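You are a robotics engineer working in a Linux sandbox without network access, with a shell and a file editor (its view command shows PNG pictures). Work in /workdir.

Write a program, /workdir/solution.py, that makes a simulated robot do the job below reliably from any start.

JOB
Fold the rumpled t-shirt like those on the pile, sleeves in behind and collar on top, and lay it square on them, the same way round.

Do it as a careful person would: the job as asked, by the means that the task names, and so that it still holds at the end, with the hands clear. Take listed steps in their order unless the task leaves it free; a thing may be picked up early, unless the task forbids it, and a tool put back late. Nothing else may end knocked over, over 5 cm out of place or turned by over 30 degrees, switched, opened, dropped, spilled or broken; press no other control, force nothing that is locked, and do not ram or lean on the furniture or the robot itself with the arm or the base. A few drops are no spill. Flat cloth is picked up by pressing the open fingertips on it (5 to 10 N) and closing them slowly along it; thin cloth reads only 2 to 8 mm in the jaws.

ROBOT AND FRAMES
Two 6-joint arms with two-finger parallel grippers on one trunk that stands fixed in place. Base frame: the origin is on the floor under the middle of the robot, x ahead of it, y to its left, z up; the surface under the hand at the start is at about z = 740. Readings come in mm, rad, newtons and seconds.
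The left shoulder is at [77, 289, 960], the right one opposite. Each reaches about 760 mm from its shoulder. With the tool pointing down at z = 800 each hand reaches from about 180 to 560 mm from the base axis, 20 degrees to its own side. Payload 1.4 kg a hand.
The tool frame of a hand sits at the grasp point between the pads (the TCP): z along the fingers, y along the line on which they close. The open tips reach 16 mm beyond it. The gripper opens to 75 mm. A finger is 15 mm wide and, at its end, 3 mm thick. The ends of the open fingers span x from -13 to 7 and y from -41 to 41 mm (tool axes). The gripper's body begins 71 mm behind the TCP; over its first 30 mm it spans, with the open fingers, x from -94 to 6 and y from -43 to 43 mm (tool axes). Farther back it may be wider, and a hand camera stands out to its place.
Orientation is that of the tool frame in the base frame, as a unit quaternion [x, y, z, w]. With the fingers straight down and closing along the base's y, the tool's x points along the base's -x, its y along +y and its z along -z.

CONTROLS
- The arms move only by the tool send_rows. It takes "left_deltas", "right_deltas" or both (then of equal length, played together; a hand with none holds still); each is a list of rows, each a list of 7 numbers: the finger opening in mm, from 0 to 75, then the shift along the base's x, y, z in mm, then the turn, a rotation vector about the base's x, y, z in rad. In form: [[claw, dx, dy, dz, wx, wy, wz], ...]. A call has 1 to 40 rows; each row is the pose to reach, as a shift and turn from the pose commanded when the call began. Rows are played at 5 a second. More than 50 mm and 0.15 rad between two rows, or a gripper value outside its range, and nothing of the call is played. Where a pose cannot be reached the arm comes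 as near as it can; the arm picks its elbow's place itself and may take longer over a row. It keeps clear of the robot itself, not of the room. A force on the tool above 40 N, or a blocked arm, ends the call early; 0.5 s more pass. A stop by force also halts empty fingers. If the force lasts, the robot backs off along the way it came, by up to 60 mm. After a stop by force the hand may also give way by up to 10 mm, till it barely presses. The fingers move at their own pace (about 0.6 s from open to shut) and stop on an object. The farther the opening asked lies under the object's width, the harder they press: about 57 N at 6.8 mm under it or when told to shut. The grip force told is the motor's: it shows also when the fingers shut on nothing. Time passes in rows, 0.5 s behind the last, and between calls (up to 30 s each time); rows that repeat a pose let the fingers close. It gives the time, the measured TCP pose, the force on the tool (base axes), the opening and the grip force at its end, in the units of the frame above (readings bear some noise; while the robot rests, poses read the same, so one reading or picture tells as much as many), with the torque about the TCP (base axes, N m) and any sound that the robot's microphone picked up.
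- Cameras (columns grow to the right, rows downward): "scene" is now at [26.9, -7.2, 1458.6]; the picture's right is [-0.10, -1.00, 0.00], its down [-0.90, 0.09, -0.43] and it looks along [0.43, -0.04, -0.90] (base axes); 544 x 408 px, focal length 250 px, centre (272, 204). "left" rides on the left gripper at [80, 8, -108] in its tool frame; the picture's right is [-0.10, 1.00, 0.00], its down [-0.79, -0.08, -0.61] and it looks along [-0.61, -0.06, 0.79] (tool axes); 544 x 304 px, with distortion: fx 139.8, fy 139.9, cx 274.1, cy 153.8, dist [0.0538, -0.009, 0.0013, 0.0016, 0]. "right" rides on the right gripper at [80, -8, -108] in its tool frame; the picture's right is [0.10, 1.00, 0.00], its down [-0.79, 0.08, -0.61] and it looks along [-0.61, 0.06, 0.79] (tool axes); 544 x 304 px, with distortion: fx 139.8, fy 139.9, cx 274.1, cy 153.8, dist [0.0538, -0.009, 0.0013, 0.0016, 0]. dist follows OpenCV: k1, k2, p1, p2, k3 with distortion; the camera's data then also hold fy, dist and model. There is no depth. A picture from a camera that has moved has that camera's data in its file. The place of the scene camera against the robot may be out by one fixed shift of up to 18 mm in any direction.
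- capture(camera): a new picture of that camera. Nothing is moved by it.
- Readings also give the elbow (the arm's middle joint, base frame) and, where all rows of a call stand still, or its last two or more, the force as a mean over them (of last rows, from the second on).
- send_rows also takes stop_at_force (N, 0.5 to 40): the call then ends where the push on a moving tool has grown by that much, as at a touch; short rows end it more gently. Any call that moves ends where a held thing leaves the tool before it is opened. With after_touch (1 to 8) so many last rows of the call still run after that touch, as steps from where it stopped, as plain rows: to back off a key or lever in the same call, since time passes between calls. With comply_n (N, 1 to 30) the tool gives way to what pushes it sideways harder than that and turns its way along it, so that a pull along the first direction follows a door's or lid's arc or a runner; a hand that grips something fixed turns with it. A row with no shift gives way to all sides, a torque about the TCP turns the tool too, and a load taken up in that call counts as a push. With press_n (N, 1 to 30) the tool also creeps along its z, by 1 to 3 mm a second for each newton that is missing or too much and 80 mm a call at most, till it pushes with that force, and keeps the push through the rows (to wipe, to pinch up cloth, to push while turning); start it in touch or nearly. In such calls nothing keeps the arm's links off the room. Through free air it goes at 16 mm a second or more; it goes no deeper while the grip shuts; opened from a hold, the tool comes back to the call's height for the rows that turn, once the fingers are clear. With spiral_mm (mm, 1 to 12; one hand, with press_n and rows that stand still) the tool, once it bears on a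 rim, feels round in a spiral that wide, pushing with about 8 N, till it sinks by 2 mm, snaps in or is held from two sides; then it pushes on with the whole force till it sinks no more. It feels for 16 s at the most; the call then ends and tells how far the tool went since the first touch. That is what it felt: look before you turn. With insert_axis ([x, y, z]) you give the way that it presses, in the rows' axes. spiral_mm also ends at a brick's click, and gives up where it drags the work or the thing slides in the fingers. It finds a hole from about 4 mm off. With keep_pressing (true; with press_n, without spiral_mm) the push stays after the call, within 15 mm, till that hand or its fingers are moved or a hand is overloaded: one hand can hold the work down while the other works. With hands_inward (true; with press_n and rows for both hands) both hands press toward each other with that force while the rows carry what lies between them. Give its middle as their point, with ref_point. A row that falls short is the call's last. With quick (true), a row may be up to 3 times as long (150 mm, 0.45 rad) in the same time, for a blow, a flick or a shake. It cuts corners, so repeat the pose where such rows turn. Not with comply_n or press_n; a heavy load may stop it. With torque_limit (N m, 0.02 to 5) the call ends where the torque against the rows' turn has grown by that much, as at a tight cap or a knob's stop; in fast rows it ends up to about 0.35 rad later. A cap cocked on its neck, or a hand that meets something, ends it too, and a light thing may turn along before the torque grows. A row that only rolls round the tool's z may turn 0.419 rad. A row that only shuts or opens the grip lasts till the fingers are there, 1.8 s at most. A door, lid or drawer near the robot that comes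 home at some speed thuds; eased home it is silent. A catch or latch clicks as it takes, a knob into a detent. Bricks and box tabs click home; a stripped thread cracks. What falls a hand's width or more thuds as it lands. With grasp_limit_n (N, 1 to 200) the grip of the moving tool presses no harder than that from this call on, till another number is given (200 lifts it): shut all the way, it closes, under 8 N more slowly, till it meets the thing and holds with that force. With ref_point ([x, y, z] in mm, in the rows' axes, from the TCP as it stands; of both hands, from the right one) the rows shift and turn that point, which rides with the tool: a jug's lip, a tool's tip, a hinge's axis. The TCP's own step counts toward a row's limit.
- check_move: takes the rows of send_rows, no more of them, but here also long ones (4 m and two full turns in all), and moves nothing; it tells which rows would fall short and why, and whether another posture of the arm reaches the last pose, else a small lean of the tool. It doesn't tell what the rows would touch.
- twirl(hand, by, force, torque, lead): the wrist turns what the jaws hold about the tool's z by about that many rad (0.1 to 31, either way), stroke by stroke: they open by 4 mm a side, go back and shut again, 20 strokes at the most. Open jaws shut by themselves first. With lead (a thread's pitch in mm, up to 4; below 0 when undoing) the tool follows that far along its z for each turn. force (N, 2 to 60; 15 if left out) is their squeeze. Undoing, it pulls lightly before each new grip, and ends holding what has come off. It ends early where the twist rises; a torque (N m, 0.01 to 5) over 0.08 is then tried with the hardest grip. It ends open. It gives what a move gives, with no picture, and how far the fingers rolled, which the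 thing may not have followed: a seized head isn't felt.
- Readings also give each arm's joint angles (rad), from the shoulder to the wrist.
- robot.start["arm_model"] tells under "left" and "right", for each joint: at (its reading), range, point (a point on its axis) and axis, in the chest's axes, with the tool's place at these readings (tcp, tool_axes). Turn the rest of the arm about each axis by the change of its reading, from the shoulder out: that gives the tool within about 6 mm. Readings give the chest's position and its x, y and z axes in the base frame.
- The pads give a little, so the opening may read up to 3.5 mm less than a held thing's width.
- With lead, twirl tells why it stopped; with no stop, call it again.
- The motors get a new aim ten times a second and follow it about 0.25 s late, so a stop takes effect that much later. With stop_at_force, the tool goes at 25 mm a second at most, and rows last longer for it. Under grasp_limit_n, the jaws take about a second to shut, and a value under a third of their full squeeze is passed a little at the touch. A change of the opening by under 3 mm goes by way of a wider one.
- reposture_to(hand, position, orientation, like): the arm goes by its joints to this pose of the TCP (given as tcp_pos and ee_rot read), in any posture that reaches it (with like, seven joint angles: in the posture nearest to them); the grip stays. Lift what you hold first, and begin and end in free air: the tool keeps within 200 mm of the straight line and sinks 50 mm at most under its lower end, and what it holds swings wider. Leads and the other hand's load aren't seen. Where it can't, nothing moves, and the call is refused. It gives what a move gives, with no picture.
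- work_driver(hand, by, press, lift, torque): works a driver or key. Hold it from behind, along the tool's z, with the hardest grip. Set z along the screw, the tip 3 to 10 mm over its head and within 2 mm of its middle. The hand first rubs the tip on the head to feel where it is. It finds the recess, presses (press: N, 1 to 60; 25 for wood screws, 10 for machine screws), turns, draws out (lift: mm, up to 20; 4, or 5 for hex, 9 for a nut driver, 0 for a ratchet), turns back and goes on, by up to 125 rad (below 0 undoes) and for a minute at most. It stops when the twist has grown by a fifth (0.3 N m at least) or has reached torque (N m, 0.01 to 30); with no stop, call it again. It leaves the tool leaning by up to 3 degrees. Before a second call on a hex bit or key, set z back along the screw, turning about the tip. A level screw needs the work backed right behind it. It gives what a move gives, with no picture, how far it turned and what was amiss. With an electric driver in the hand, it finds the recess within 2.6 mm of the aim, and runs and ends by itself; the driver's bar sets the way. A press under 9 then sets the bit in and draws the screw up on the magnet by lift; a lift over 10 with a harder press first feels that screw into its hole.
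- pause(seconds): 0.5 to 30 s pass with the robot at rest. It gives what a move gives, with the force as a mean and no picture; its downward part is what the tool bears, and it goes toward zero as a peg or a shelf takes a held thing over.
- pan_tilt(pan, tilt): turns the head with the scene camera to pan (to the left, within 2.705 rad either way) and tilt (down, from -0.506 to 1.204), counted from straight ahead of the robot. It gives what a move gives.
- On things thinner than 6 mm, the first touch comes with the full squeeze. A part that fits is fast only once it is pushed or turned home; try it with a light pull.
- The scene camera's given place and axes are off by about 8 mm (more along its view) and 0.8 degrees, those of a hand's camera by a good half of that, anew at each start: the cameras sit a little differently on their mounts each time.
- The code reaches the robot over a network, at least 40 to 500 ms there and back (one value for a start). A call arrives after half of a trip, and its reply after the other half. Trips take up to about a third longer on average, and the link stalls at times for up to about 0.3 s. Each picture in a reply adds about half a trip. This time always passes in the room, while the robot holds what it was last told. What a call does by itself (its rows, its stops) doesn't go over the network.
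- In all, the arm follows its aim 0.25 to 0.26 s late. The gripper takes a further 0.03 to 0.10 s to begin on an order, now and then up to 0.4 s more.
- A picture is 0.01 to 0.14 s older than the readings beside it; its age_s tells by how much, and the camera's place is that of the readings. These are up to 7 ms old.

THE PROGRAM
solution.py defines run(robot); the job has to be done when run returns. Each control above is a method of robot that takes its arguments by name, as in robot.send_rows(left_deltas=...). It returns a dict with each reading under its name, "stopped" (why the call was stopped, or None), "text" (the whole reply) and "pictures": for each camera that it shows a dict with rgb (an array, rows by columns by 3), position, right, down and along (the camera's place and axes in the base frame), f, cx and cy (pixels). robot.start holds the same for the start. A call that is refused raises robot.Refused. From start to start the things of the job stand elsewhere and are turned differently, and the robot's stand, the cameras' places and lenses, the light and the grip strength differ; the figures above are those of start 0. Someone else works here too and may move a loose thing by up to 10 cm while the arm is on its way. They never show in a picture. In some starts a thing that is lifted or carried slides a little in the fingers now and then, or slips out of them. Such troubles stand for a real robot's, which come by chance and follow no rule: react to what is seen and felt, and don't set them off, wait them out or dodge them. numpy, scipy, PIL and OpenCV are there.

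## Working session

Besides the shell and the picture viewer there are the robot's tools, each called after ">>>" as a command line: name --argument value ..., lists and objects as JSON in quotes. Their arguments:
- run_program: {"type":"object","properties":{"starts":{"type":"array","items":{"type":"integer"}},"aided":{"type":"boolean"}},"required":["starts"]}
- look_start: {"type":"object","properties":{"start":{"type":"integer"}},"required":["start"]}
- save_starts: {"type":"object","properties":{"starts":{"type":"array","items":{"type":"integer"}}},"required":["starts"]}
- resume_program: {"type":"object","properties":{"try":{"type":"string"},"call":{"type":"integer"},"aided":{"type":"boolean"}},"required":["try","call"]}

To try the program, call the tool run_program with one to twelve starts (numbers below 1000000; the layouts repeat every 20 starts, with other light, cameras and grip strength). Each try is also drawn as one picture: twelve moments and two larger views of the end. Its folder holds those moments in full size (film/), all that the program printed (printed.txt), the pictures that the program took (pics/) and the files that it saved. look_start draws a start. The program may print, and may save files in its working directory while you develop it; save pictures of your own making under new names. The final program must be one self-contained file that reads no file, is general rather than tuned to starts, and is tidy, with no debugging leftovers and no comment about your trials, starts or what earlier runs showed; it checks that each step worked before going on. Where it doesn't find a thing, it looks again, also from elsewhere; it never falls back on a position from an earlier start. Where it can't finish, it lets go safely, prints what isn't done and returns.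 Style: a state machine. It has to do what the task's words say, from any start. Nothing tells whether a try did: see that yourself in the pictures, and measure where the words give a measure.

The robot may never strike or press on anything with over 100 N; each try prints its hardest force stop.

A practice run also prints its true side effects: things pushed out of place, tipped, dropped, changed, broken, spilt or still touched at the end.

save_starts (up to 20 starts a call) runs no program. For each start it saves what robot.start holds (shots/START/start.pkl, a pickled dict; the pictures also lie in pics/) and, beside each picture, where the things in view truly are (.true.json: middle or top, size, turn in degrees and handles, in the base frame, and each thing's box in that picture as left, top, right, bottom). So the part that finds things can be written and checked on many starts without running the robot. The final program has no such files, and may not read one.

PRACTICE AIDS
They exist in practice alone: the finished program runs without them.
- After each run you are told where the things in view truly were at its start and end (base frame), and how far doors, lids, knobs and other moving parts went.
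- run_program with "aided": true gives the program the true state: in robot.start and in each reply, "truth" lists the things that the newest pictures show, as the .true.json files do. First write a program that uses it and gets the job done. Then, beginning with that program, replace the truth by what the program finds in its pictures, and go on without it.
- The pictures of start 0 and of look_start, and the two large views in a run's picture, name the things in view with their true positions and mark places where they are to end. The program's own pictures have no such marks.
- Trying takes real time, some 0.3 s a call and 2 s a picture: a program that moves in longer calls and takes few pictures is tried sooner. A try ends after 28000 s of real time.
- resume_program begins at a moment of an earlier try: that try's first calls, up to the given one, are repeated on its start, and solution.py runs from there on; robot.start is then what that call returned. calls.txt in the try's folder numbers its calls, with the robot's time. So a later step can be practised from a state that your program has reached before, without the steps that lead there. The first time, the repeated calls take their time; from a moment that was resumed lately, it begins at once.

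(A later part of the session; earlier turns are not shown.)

View /workdir/view/all0.png

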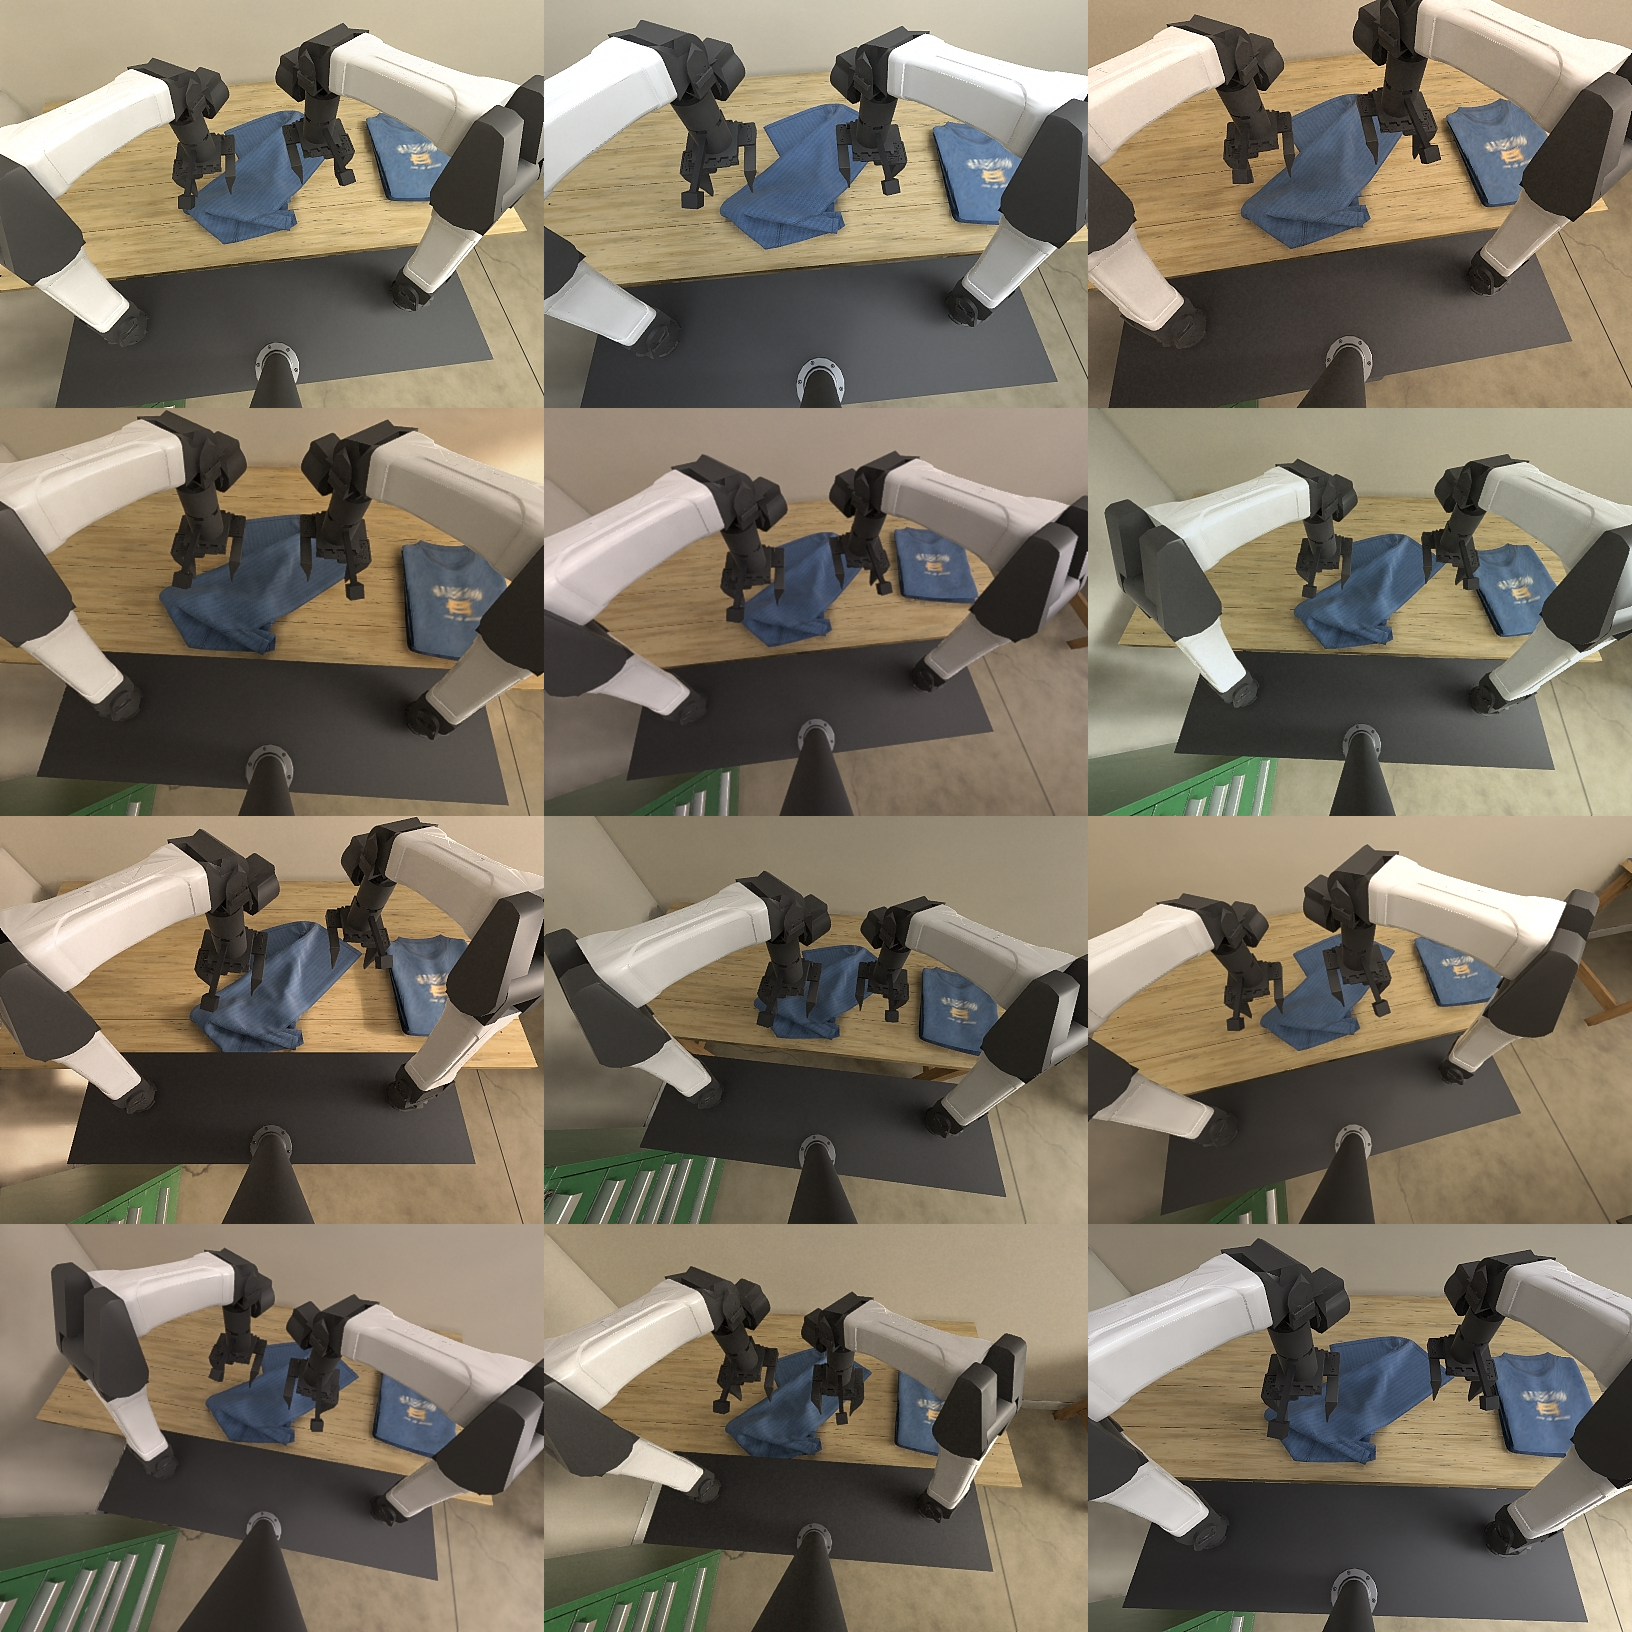

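View /workdir/view/all12.png

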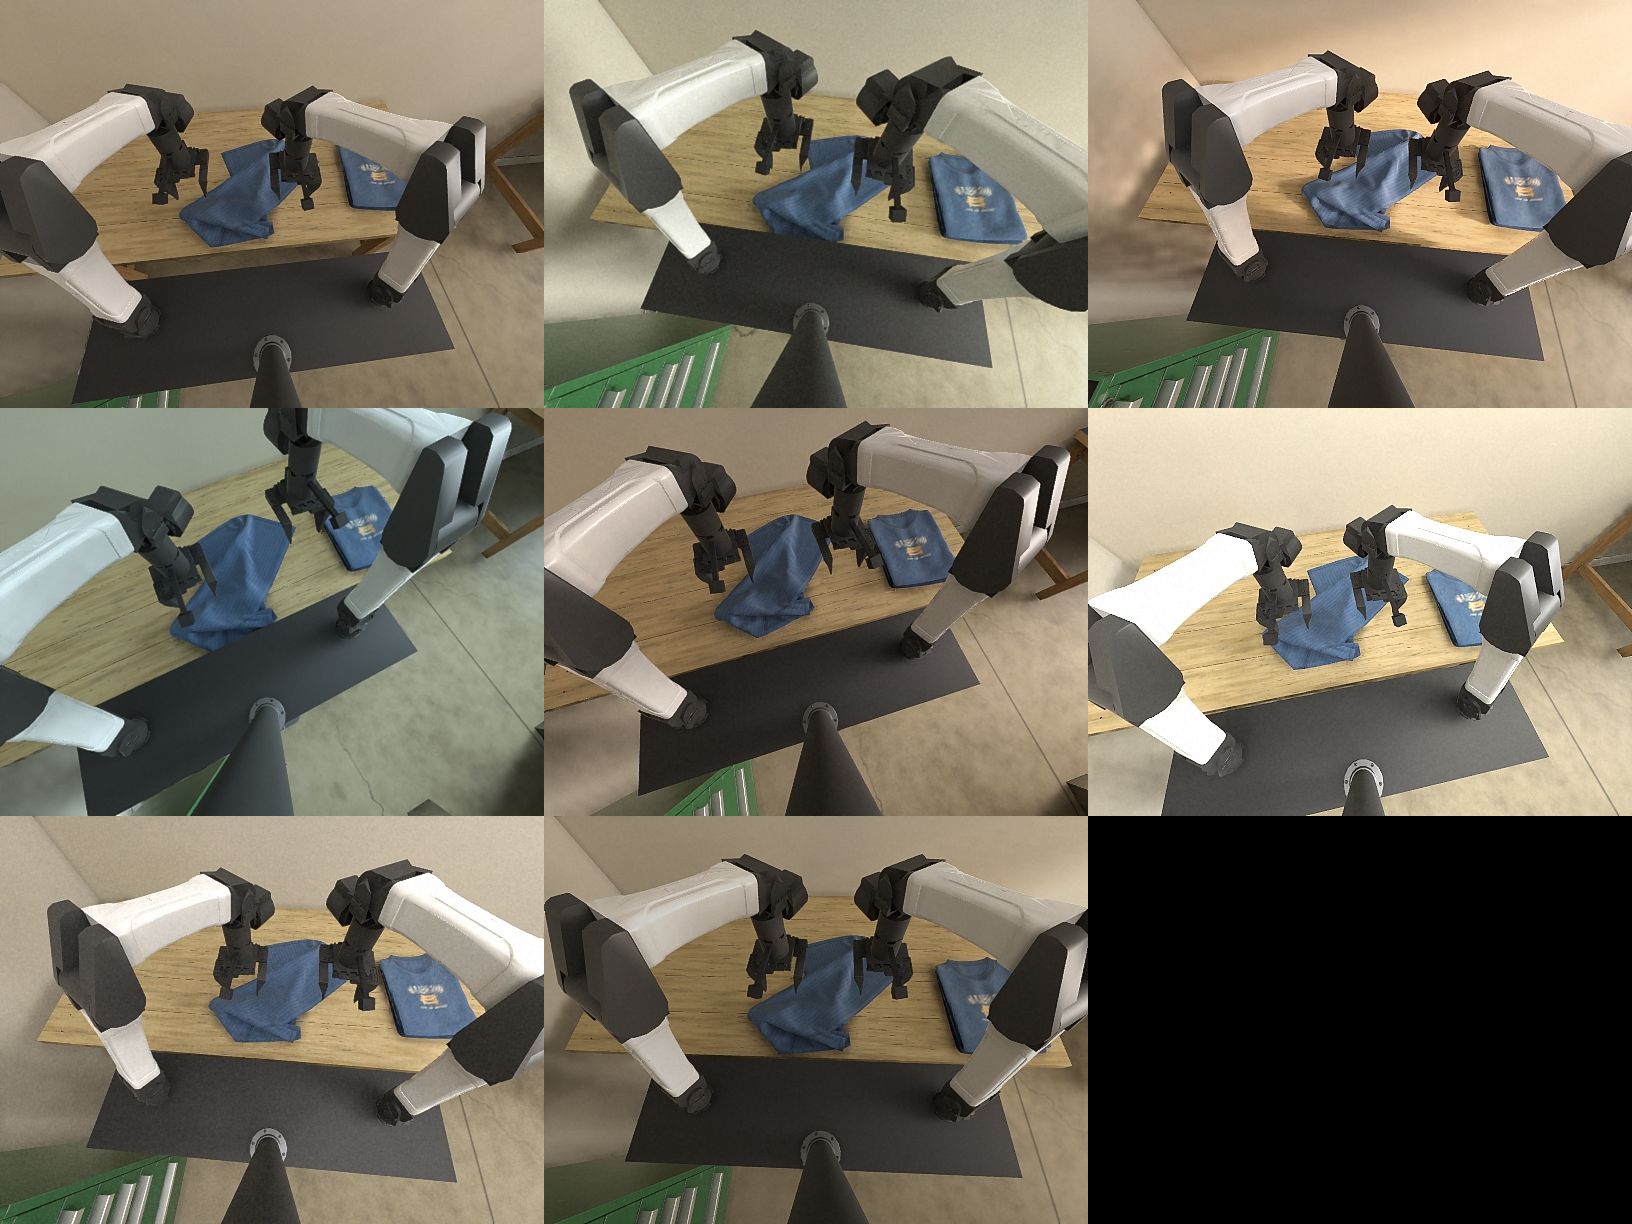

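```bash
cd /workdir && cat > dev/kin.py <<'E'
import pickle,numpy as np
from scipy.spatial.transform import Rotation as R
def zero_model(m):
    P=np.array(m['point'],float);A=np.array(m['axis'],float);at=np.array(m['at']);t=np.array(m['tcp'],float);T=np.array(m['tool_axes']).T
    return P,A,at,t,T
def fk(m,q,all=False):
    P,A,at,t,T=zero_model(m)
    P=P.copy();A=A.copy()
    for i in range(7):
        if i==2: continue
        r=R.from_rotvec(A[i]/np.linalg.norm(A[i])*(q[i]-at[i])).as_matrix()
        P[i+1:]=(P[i+1:]-P[i])@r.T+P[i];A[i+1:]=A[i+1:]@r.T;t=r@(t-P[i])+P[i];T=r@T
    return (t,T,P,A) if all else (t,T)
if __name__=='__main__':
  np.set_printoptions(precision=3,suppress=True)
  for s in (0,5):
    d=pickle.load(open(f'shots/{s}/start.pkl','rb'))
    for h in ('left','right'):
        t,T,P,A=fk(d['arm_model'][h],[0,0,0,np.pi/2,0,np.pi/2,0],True)
        print(h,t,'\n',T,'\n',np.c_[P,A])
  for s in range(20):
    d=pickle.load(open(f'shots/{s}/start.pkl','rb'))
    print(s,d['chest position'],d['head pan, tilt'],d['pictures']['scene']['position'],d['pictures']['scene']['f'],d['pictures']['left']['f'],d['left_tcp_pos'],d['right_tcp_pos'],d['arm_model']['left']['point'][0])
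E
python3 dev/kin.py; python3 - <<'E'
import json
for s in range(20):
    T={}
    for c in ('scene','left','right'):
        for t in json.load(open(f'/workdir/shots/{s}/pics/000_{c}.true.json'))['things']:
            T[(t['name'],t['centre'][2])]=t
    print(s,[(t['centre'],t.get('yaw')) for t in T.values()])
E
python3 -c "import mujoco;print(mujoco.__version__)"
cat > solution.py <<'E'
import numpy as np, time
def run(robot):
    s=robot.start
    print({k:v for k,v in s.items() if k not in('pictures','arm_model','text')})
    L=np.array([250,520,1050])-np.array(s['left_tcp_pos']);Rr=np.array([120,-620,1050])-np.array(s['right_tcp_pos'])
    n=14
    t=time.time()
    r=robot.send_rows(left_deltas=[[75,*(L*(i+1)/n),0,0,1.0*(i+1)/n] for i in range(n)],right_deltas=[[75,*(Rr*(i+1)/n),0,0,-1.3*(i+1)/n] for i in range(n)])
    print(time.time()-t, r['text'], list(r.keys()), list(r['pictures'].keys()))
    t=time.time()
    r=robot.pan_tilt(pan=0,tilt=1.0)
    print(time.time()-t,r['text'], list(r['pictures'].keys()))
    t=time.time()
    r=robot.capture(camera='scene')
    print(time.time()-t,r['text'], list(r.keys()))
    r=robot.pan_tilt(pan=-0.8,tilt=0.9)
    r=robot.capture(camera='scene')
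    print(r.get('truth'))
    t=time.time()
    r=robot.pause(seconds=5)
    print(time.time()-t,r['text'])
    print([a for a in dir(robot) if not a.startswith('_')])
E
```

```text
left [565.232 300.019 280.069] 
 [[-0.  0.  1.]
 [ 0.  1.  0.]
 [-1.  0. -0.]] 
 [[ 60.    300.    -40.9     0.      0.     -1.   ]
 [ 80.026 299.987   0.      0.      1.      0.   ]
 [ 80.026 299.987   0.      0.      0.      0.   ]
 [ 79.975 299.98  263.991   0.      1.      0.   ]
 [324.928 299.98  324.02    0.      1.      0.   ]
 [398.976 300.007 363.512   0.     -0.      1.   ]
 [434.235 300.003 324.089  -1.     -0.      0.   ]]
right [ 565.324 -300.011  280.072] 
 [[ 0. -0.  1.]
 [-0.  1.  0.]
 [-1. -0.  0.]] 
 [[  60.    -300.     -40.9      0.       0.       1.   ]
 [  80.032 -299.991    0.      -0.       1.       0.   ]
 [  80.032 -299.991    0.       0.       0.       0.   ]
 [  80.03  -299.986  264.002   -0.       1.      -0.   ]
 [ 324.984 -299.986  324.      -0.       1.      -0.   ]
 [ 399.026 -300.002  363.477    0.       0.      -1.   ]
 [ 434.287 -299.98   324.067    1.       0.       0.   ]]
left [565.292 300.045 280.096] 
 [[ 0. -0.  1.]
 [ 0.  1.  0.]
 [-1.  0.  0.]] 
 [[ 60.    300.    -40.9     0.      0.     -1.   ]
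 [ 79.997 299.999  -0.     -0.      1.      0.   ]
 [ 79.997 299.999  -0.      0.      0.      0.   ]
 [ 79.971 299.99  264.042  -0.      1.      0.   ]
 [324.941 299.997 324.034  -0.      1.     -0.   ]
 [398.94  300.053 363.558   0.     -0.      1.   ]
 [434.245 300.061 324.075  -1.     -0.     -0.   ]]
right [ 565.289 -299.992  280.066] 
 [[ 0. -0.  1.]
 [ 0.  1.  0.]
 [-1. -0.  0.]] 
 [[  60.    -300.     -40.9      0.       0.       1.   ]
 [  79.955 -299.955    0.      -0.       1.       0.   ]
 [  79.955 -299.955    0.       0.       0.       0.   ]
 [  79.986 -299.963  263.983   -0.       1.       0.   ]
 [ 324.951 -299.951  324.022   -0.       1.       0.   ]
 [ 398.929 -300.015  363.577    0.       0.      -1.   ]
 [ 434.256 -300.     324.077    1.       0.       0.   ]]
0 [-0.0, 0.0, 960.0] [-0.099, 1.129] [  26.9   -7.2 1458.6] 249.5 139.8 [317.2, 103.4, 963.5] [307.9, -128.8, 987.9] [60.0, 300.0, -40.9]
1 [0.0, 0.2, 960.0] [-0.079, 1.124] [  27.5   -5.8 1459. ] 264.9 139.8 [304.5, 138.2, 997.9] [311.2, -127.4, 963.7] [60.0, 300.0, -40.9]
2 [0.2, -0.1, 960.0] [-0.15, 1.162] [  23.2  -10.4 1456.2] 270.2 139.8 [319.5, 98.1, 963.7] [300.6, -145.6, 1005.0] [60.0, 300.0, -40.9]
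3 [-0.1, 0.1, 960.0] [0.047, 1.175] [  22.7    3.3 1455.3] 270.1 139.8 [307.1, 130.4, 963.4] [317.5, -104.7, 963.4] [60.0, 300.0, -40.9]
4 [0.1, -0.1, 960.1] [-0.119, 1.155] [  24.2   -8.4 1456.6] 205.8 139.8 [257.9, 93.8, 1014.8] [300.7, -145.7, 985.7] [60.0, 300.0, -40.9]
5 [-0.0, 0.1, 960.0] [0.026, 1.161] [  24.2    1.8 1456.4] 214.3 139.8 [320.5, 101.1, 963.2] [343.8, -194.7, 963.2] [60.0, 300.0, -40.9]
6 [0.0, -0.2, 960.1] [0.007, 1.196] [  20.7    0.5 1454. ] 248.2 139.8 [262.8, 78.8, 1001.2] [350.6, -182.3, 963.4] [60.0, 300.0, -40.9]
7 [-0.0, -0.0, 959.9] [0.127, 1.11] [  28.5    9.5 1460. ] 205.8 139.8 [255.1, 97.1, 1017.7] [314.6, -115.6, 963.0] [60.0, 300.0, -40.9]
8 [0.1, -0.0, 960.2] [-0.244, 1.166] [  21.6  -16.9 1456. ] 206.2 139.8 [302.7, 144.1, 963.1] [257.3, -94.1, 1018.6] [60.0, 300.0, -40.9]
9 [0.1, 0.1, 960.0] [0.194, 1.201] [  19.    12.7 1453.7] 207.5 139.8 [306.3, 133.7, 963.1] [266.2, -59.6, 963.3] [60.0, 300.0, -40.9]
10 [-0.1, -0.1, 960.0] [0.077, 1.171] [  23.     5.4 1455.7] 210.9 139.8 [283.3, 177.3, 998.0] [272.1, -25.4, 963.6] [60.0, 300.0, -40.9]
11 [-0.1, -0.1, 960.0] [0.023, 1.134] [  26.7    1.6 1458.2] 259.7 139.8 [256.2, 94.2, 1009.5] [339.1, -203.3, 963.1] [60.0, 300.0, -40.9]
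12 [0.0, -0.1, 960.0] [-0.106, 1.084] [  31.1   -8.3 1461.9] 207.1 139.8 [353.1, 179.0, 963.4] [319.6, -100.5, 963.4] [60.0, 300.0, -40.9]
13 [-0.0, 0.0, 960.1] [0.143, 1.162] [  23.3   10.  1456.2] 211.6 139.8 [310.6, 122.2, 998.7] [249.1, -111.6, 1025.0] [60.0, 300.0, -40.9]
14 [0.1, 0.0, 959.9] [0.093, 1.157] [  24.2    6.4 1456.5] 206.6 139.8 [324.3, 87.0, 963.3] [302.3, -141.6, 963.5] [60.0, 300.0, -40.9]
15 [0.0, 0.1, 960.0] [-0.45, 1.243] [   9.6  -26.9 1450.9] 214.3 139.8 [272.0, 40.4, 963.1] [293.7, -265.2, 1009.1] [60.0, 300.0, -40.9]
16 [-0.0, 0.2, 960.1] [-0.274, 1.201] [  17.8  -17.9 1453.6] 203.8 139.8 [317.0, 107.1, 985.0] [292.1, -161.6, 985.8] [60.0, 300.0, -40.9]
17 [-0.0, 0.3, 960.0] [-0.185, 1.04] [  34.2  -15.  1465.5] 220.8 139.8 [316.4, 114.2, 962.8] [314.2, -116.4, 963.3] [60.0, 300.0, -40.9]
18 [-0.2, 0.0, 960.0] [0.065, 1.141] [  25.8    4.7 1457.7] 213.8 139.8 [321.1, 95.9, 963.2] [300.9, -145.5, 1003.3] [60.0, 300.0, -40.9]
19 [0.1, 0.0, 959.8] [0.049, 1.155] [  24.6    3.4 1456.6] 226.4 139.8 [315.4, 110.0, 963.4] [312.1, -120.2, 963.4] [60.0, 300.0, -40.9]
0 [([454.0, 0.0, 753.0], None)]
1 [([454.0, 5.0, 753.0], None)]
2 [([424.0, 10.0, 753.0], None)]
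3 [([385.0, 79.0, 753.0], None), ([393.0, -491.0, 769.0], -93.0)]
4 [([421.0, 9.0, 753.0], None)]
5 [([402.0, 6.0, 753.0], None), ([463.0, -537.0, 769.0], -76.0), ([468.0, -541.0, 749.0], -78.0)]
6 [([374.0, 7.0, 753.0], None), ([422.0, -524.0, 769.0], -87.0), ([427.0, -530.0, 749.0], -90.0)]
7 [([475.0, 52.0, 753.0], None)]
8 [([445.0, 0.0, 753.0], None)]
9 [([395.0, 51.0, 753.0], None)]
10 [([377.0, 112.0, 753.0], None), ([419.0, -412.0, 769.0], -96.0)]
11 [([431.0, 34.0, 753.0], None), ([467.0, -554.0, 769.0], -89.0), ([473.0, -562.0, 749.0], -92.0)]
12 [([459.0, 47.0, 753.0], None)]
13 [([364.0, 24.0, 753.0], None)]
14 [([411.0, 14.0, 753.0], None)]
15 [([364.0, -59.0, 753.0], None), ([404.0, -613.0, 769.0], -95.0), ([408.0, -628.0, 749.0], -97.0)]
16 [([448.0, 31.0, 753.0], None)]
17 [([453.0, 25.0, 753.0], None)]
18 [([441.0, 12.0, 753.0], None)]
19 [([400.0, 9.0, 753.0], None)]
3.10.0
```

>>> run_program --starts '[0]' --aided true

```text
start 0: the program ran to its end; ended at 11 s after 6 calls; force stops 0; side effects: none; picture: runs/003_start0/film.png
truly, at the start (base frame, mm): blue t-shirt middle [454.0, 0.0, 753.0], its own corners (two of the hem, then the upper outer ends) [[685.0, 111.0, 742.0], [616.0, -321.0, 742.0], [287.0, -79.0, 741.0], [340.0, -78.0, 751.0]], the middle of its top edge [347.0, 169.0, 747.0], 46% lying open
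truly, at the end (base frame, mm): blue t-shirt middle [454.0, 0.0, 753.0], its own corners (two of the hem, then the upper outer ends) [[685.0, 111.0, 742.0], [616.0, -321.0, 742.0], [287.0, -79.0, 741.0], [340.0, -78.0, 751.0]], the middle of its top edge [347.0, 169.0, 747.0], 46% lying open; folded blue t-shirt middle [506.0, -534.0, 769.0], turned -92.0 degrees; folded blue t-shirt middle [511.0, -545.0, 749.0], turned -95.0 degrees
 "left joints allow a turn about the tool's z of", "right joints allow a turn about the tool's z of", 'chest position', 'chest axes', 'head pan, tilt', 'truth', 'pictures'] []
0.65081787109375 time_s: 3.9
left_tcp_pos: [263.7, 433.9, 1030.7]
left_ee_rot: [-0.383, 0.924, -0.002, 0.007]
left_ft_force: [-2.8, -1.8, -2.7]
left_moment: [0.06, 0.01, 0.0]
left_opening: 75.0
left_gripper_force: 0.0
left_joint angles: [-0.616, 0.063, 0.0, 1.559, 1.51, 1.566, 0.169]
left_elbow: [89.9, 321.1, 1222.8]
right_tcp_pos: [162.9, -507.6, 1034.9]
right_ee_rot: [0.478, 0.878, -0.002, 0.003]
right_ft_force: [-1.8, 2.7, -2.7]
right_moment: [-0.04, 0.02, -0.05]
right_opening: 75.0
right_gripper_force: 0.0
right_joint angles: [-1.093, 0.026, 0.0, 1.58, 1.529, 1.571, -0.096]
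right_elbow: [72.0, -324.0, 1224.0]
chest position: [-0.0, 0.0, 960.0]
chest axes: [[1.0, 0.0, 0.0], [0.0, 1.0, 0.0], [0.0, 0.0, 1.0]]
head pan, tilt: [0.0, 1.0] []
0.5109970569610596 taken ['stopped', 'text', 'taken', 'truth', 'pictures']
[{'name': 'blue t-shirt', 'centre': [454.0, 0.0, 753.0], 'corners': [[756.0, -97.0, 745.0], [379.0, 242.0, 758.0], [276.0, -77.0, 751.0], [616.0, -321.0, 742.0]], 'top_z': 791.0, 'own_corners': [[685.0, 111.0, 742.0], [616.0, -321.0, 742.0], [287.0, -79.0, 741.0], [340.0, -78.0, 751.0]], 'lies_open': 0.46, 'neck': [347.0, 169.0, 747.0]}, {'name': 'folded blue t-shirt', 'centre': [506.0, -534.0, 769.0], 'size': [286.0, 372.0, 20.0], 'yaw': -92.0, 'tilt': 0, 'foot_top_z': [760.0, 779.0]}, {'name': 'folded blue t-shirt', 'centre': [511.0, -545.0, 749.0], 'size': [286.0, 372.0, 20.0], 'yaw': -95.0, 'tilt': 0, 'foot_top_z': [736.0, 762.0]}]
2.427516460418701 time_s: 11.2
left_tcp_pos: [263.9, 434.0, 1030.9]
left_ee_rot: [-0.383, 0.924, -0.002, 0.007]
left_ft_force: [-1.2, -1.5, -0.4]
left_mean force: [-2.12, -1.72, -1.76]
left_moment: [0.05, -0.01, 0.05]
left_opening: 75.0
left_gripper_force: 0.0
left_joint angles: [-0.616, 0.063, 0.0, 1.557, 1.51, 1.564, 0.169]
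left_elbow: [89.9, 321.1, 1222.8]
right_tcp_pos: [163.1, -507.7, 1035.0]
right_ee_rot: [0.477, 0.879, -0.002, 0.003]
right_ft_force: [-0.2, 0.9, -1.5]
right_mean force: [-1.08, 2.08, -1.41]
right_moment: [-0.05, 0.05, -0.05]
right_opening: 75.0
right_gripper_force: 0.0
right_joint angles: [-1.093, 0.026, 0.0, 1.58, 1.529, 1.571, -0.096]
right_elbow: [72.0, -324.0, 1224.0]
chest position: [-0.0, 0.0, 960.0]
chest axes: [[1.0, 0.0, 0.0], [0.0, 1.0, 0.0], [0.0, 0.0, 1.0]]
head pan, tilt: [-0.799, 0.901]
['Refused', 'start']
```

```bash
cd /workdir && ls -R runs/003_start0; head -c 3500 runs/003_start0/printed.txt; cat runs/003_start0/calls.txt
```

```text
runs/003_start0:
calls.txt
film
film.png
pics
printed.txt
solution.py

runs/003_start0/film:
00_0s.png
01_0s.png
02_4s.png
03_4s.png
04_4s.png
05_6s.png
06_6s.png
07_11s.png
08_11s.png
09_11s.png
10_11s.png
11_11s.png

runs/003_start0/pics:
000_left.json
000_left.png
000_right.json
000_right.png
000_scene.json
000_scene.png
003_scene.json
003_scene.png
005_scene.json
005_scene.png
{'stopped': None, 'time_s': 0.0, 'left_tcp_pos': [317.2, 103.4, 963.5], 'left_ee_rot': [0.006, 1.0, -0.006, 0.001], 'left_ft_force': [-0.5, -0.1, -0.2], 'left_moment': [0.02, -0.03, -0.02], 'left_opening': 75.0, 'left_gripper_force': 0.0, 'left_joint angles': [0.574, 0.33, 0.0, 1.504, 1.299, 1.562, 0.564], 'left_elbow': [148.9, 241.8, 1209.8], 'right_tcp_pos': [307.9, -128.8, 987.9], 'right_ee_rot': [-0.004, 1.0, 0.004, 0.001], 'right_ft_force': [0.2, -0.2, 0.7], 'right_moment': [0.02, 0.01, -0.01], 'right_opening': 75.0, 'right_gripper_force': 0.0, 'right_joint angles': [0.529, 0.25, 0.0, 1.513, 1.374, 1.564, 0.518], 'right_elbow': [134.0, -257.0, 1216.0], 'chest position': [-0.0, 0.0, 960.0], 'chest axes': [[1.0, -0.0002, 0.0], [0.0002, 1.0,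 0.0], [0.0, 0.0, 1.0]], 'head pan, tilt': [-0.099, 1.129], 'truth': [{'name': 'blue t-shirt', 'centre': [454.0, 0.0, 753.0], 'corners': [[756.0, -97.0, 745.0], [379.0, 242.0, 758.0], [276.0, -77.0, 751.0], [616.0, -321.0, 742.0]], 'top_z': 791.0, 'own_corners': [[685.0, 111.0, 742.0], [616.0, -321.0, 742.0], [287.0, -79.0, 741.0], [340.0, -78.0, 751.0]], 'lies_open': 0.46, 'neck': [347.0, 169.0, 747.0]}]}
2.0636560916900635 time_s: 2.8
left_tcp_pos: [266.0, 434.0, 1030.0]
left_ee_rot: [-0.384, 0.923, 0.0, 0.011]
left_ft_force: [-2.4, -1.6, -1.9]
left_moment: [0.05, 0.0, 0.06]
left_opening: 75.0
left_gripper_force: 0.1
left_joint angles: [-0.613, 0.061, 0.0, 1.56, 1.501, 1.566, 0.178]
left_elbow: [90.0, 321.0, 1224.0]
right_tcp_pos: [164.2, -507.9, 1034.7]
right_ee_rot: [0.479, 0.878, -0.003, 0.005]
right_ft_force: [-0.8, 3.4, -1.9]
right_moment: [-0.06, 0.02, -0.06]
right_opening: 75.0
right_gripper_force: 0.1
right_joint angles: [-1.091, 0.024, 0.0, 1.581, 1.524, 1.571, -0.091]
right_elbow: [72.1, -323.2, 1224.1]
right hand out of reach, approached as far as the arm can: row 11 (row 11: joint 4 at its end (1 is at the shoulder); short by 10.0 mm and 0.017 rad)
left joints allow a turn about the tool's z of: [2.269, -1.92]
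right joints allow a turn about the tool's z of: [1.745, -1.396]
chest position: [-0.0, 0.0, 960.0]
chest axes: [[1.0, 0.0, 0.0], [0.0, 1.0, 0.0], [0.0, 0.0, 1.0]]
head pan, tilt: [-0.099, 1.129] ['stopped', 'text', 'time_s', 'left_tcp_pos', 'left_ee_rot', 'left_ft_force', 'left_moment', 'left_opening', 'left_gripper_force', 'left_joint angles', 'left_elbow', 'right_tcp_pos', 'right_ee_rot', 'right_ft_force', 'right_moment', 'right_opening', 'right_gripper_force', 'right_joint angles', 'right_elbow', 'right hand out of reach, approached as far as the arm can', "left joints allow a turn about the tool's z of", "right joints allow a turn about the tool's z of", 'chest position', 'chest axes', 'head pan, tilt', 'truth', 'pictures'] []
0.65081787109375 time_s: 3.9
left_tcp_pos: [263.7, 433.9, 1030.7]
left_ee_rot: [-0.383, 0.924, -0.002, 0.007]
left_ft_force: [-2.8, -1.8, -2.7]
left_moment: [0.06, 0.01, 0.0]
left_opening: 75.0
left_gripper_force: 0.0
left_joint angles: [-0.616, 0.063, 0.0, 1.559, 1.51, 1.566, 0.169]
left_elbow: [89.9, 321.1, 1222.8]
right_tcp_pos: [162.9, -507.6, 1034.9]
right_ee_rot: [0.478, 0.878, -0.002, 0.003]
right_ft_force: [-1.8, 2.7, -2.7]
right_moment: [-0.04, 0.02, -0.05]
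right_opening: 75.0
right_gripper_force: 0.0
right_joint angles: [-1.093, 0.026, 0.0, 1.58, 1.529, 1.571, -0.096]
right_elbow: [72.0, -324.0, 1224.0]
chest position: [-0.0, 0.0, 960.0]
chest axes: [[1.0, 0.0, 0.0], [0.0, 1.0, 0.0], [0.0, 0.0, 1.0]]
head pan, tilt: [0.0, 1.0] []
0.5109970561 2.8 s send_rows
2 3.9 s pan_tilt
3 4.0 s capture
4 5.6 s pan_tilt
5 5.6 s capture
6 11.2 s pause
```

View /workdir/runs/003_start0/film.png

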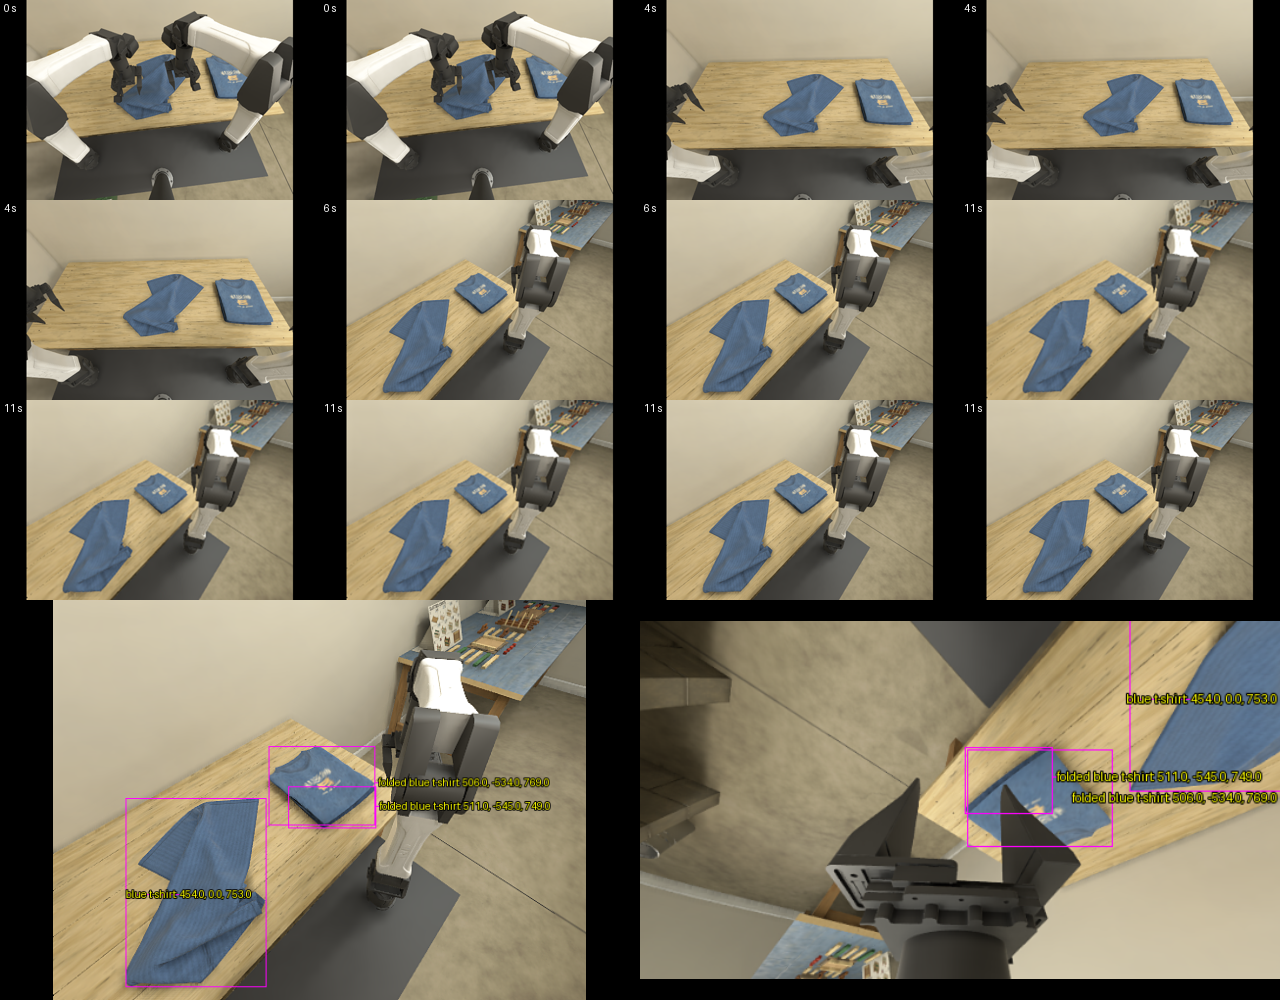

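```bash
cd /workdir && cat > dev/vis.py <<'E'
import json,sys,glob,os,numpy as np,cv2
def load(path):
    c=json.load(open(path[:-4]+'.json'))
    for k in ('position','right','down','along','dist'):
        if k in c: c[k]=np.array(c[k],float)
    c['rgb']=cv2.imread(path)[:,:,::-1].copy()
    return c
def project(c,P):
    d=np.asarray(P,float)-c['position'];z=d@c['along'];z=np.where(z>1,z,np.nan)
    x=d@c['right']/z;y=d@c['down']/z
    if 'dist' in c:
        k1,k2,p1,p2,k3=c['dist'];r2=x*x+y*y;r2=np.where(r2<5.5,r2,np.nan);g=1+k1*r2+k2*r2*r2+k3*r2**3
        x,y=x*g+2*p1*x*y+p2*(r2+2*x*x),y*g+p1*(r2+2*y*y)+2*p2*x*y
    return np.stack([c['cx']+c['f']*x,c['cy']+c.get('fy',c['f'])*y],-1)
def ortho(c,z=742,xr=(100,1000),yr=(-850,850),s=1.0,grid=True):
    xs=np.arange(xr[1],xr[0],-1/s);ys=np.arange(yr[1],yr[0],-1/s)
    X,Y=np.meshgrid(xs,ys,indexing='ij')
    uv=np.nan_to_num(project(c,np.stack([X,Y,np.full_like(X,z)],-1)),nan=-99).astype(np.float32)-0.5
    im=cv2.remap(c['rgb'],uv[...,0],uv[...,1],cv2.INTER_CUBIC)[:,:,::-1].copy()
    if grid:
        for x in range(-200,1200,100):
            for y in range(-1000,1000,100):
                p=(int((yr[1]-y)*s),int((xr[1]-x)*s));cv2.drawMarker(im,p,(0,0,255),cv2.MARKER_CROSS,5)
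            cv2.putText(im,str(x),(0,int((xr[1]-x)*s)+4),0,0.35,(0,0,160))
        for y in range(-1000,1000,100): cv2.putText(im,str(y),(int((yr[1]-y)*s)-10,10),0,0.33,(0,0,160))
    return im
def tile(ims,n):
    h=max(i.shape[0] for i in ims);w=max(i.shape[1] for i in ims)
    W=np.zeros((h*((len(ims)+n-1)//n),w*min(n,len(ims)),3),np.uint8)
    for j,i in enumerate(ims): W[h*(j//n):h*(j//n)+i.shape[0],w*(j%n):w*(j%n)+i.shape[1]]=i
    return W
E
python3 - <<'E'
import sys;sys.path.insert(0,'dev')
from vis import *
c=load('runs/003_start0/pics/003_scene.png')
a=ortho(c,s=0.7,yr=(-950,1050),xr=(150,1050))
b=[ortho(c,s=0.85,xr=(200,850),yr=(-380,280))]
c=load('shots/0/pics/000_left.png');b.append(cv2.resize(c['rgb'][40:220,160:360,::-1],None,fx=3,fy=3,interpolation=cv2.INTER_CUBIC)[::-1,::-1])
cv2.imwrite('view/a.png',tile([a,tile(b,2)],1))
E
```

```text
(no output)
```

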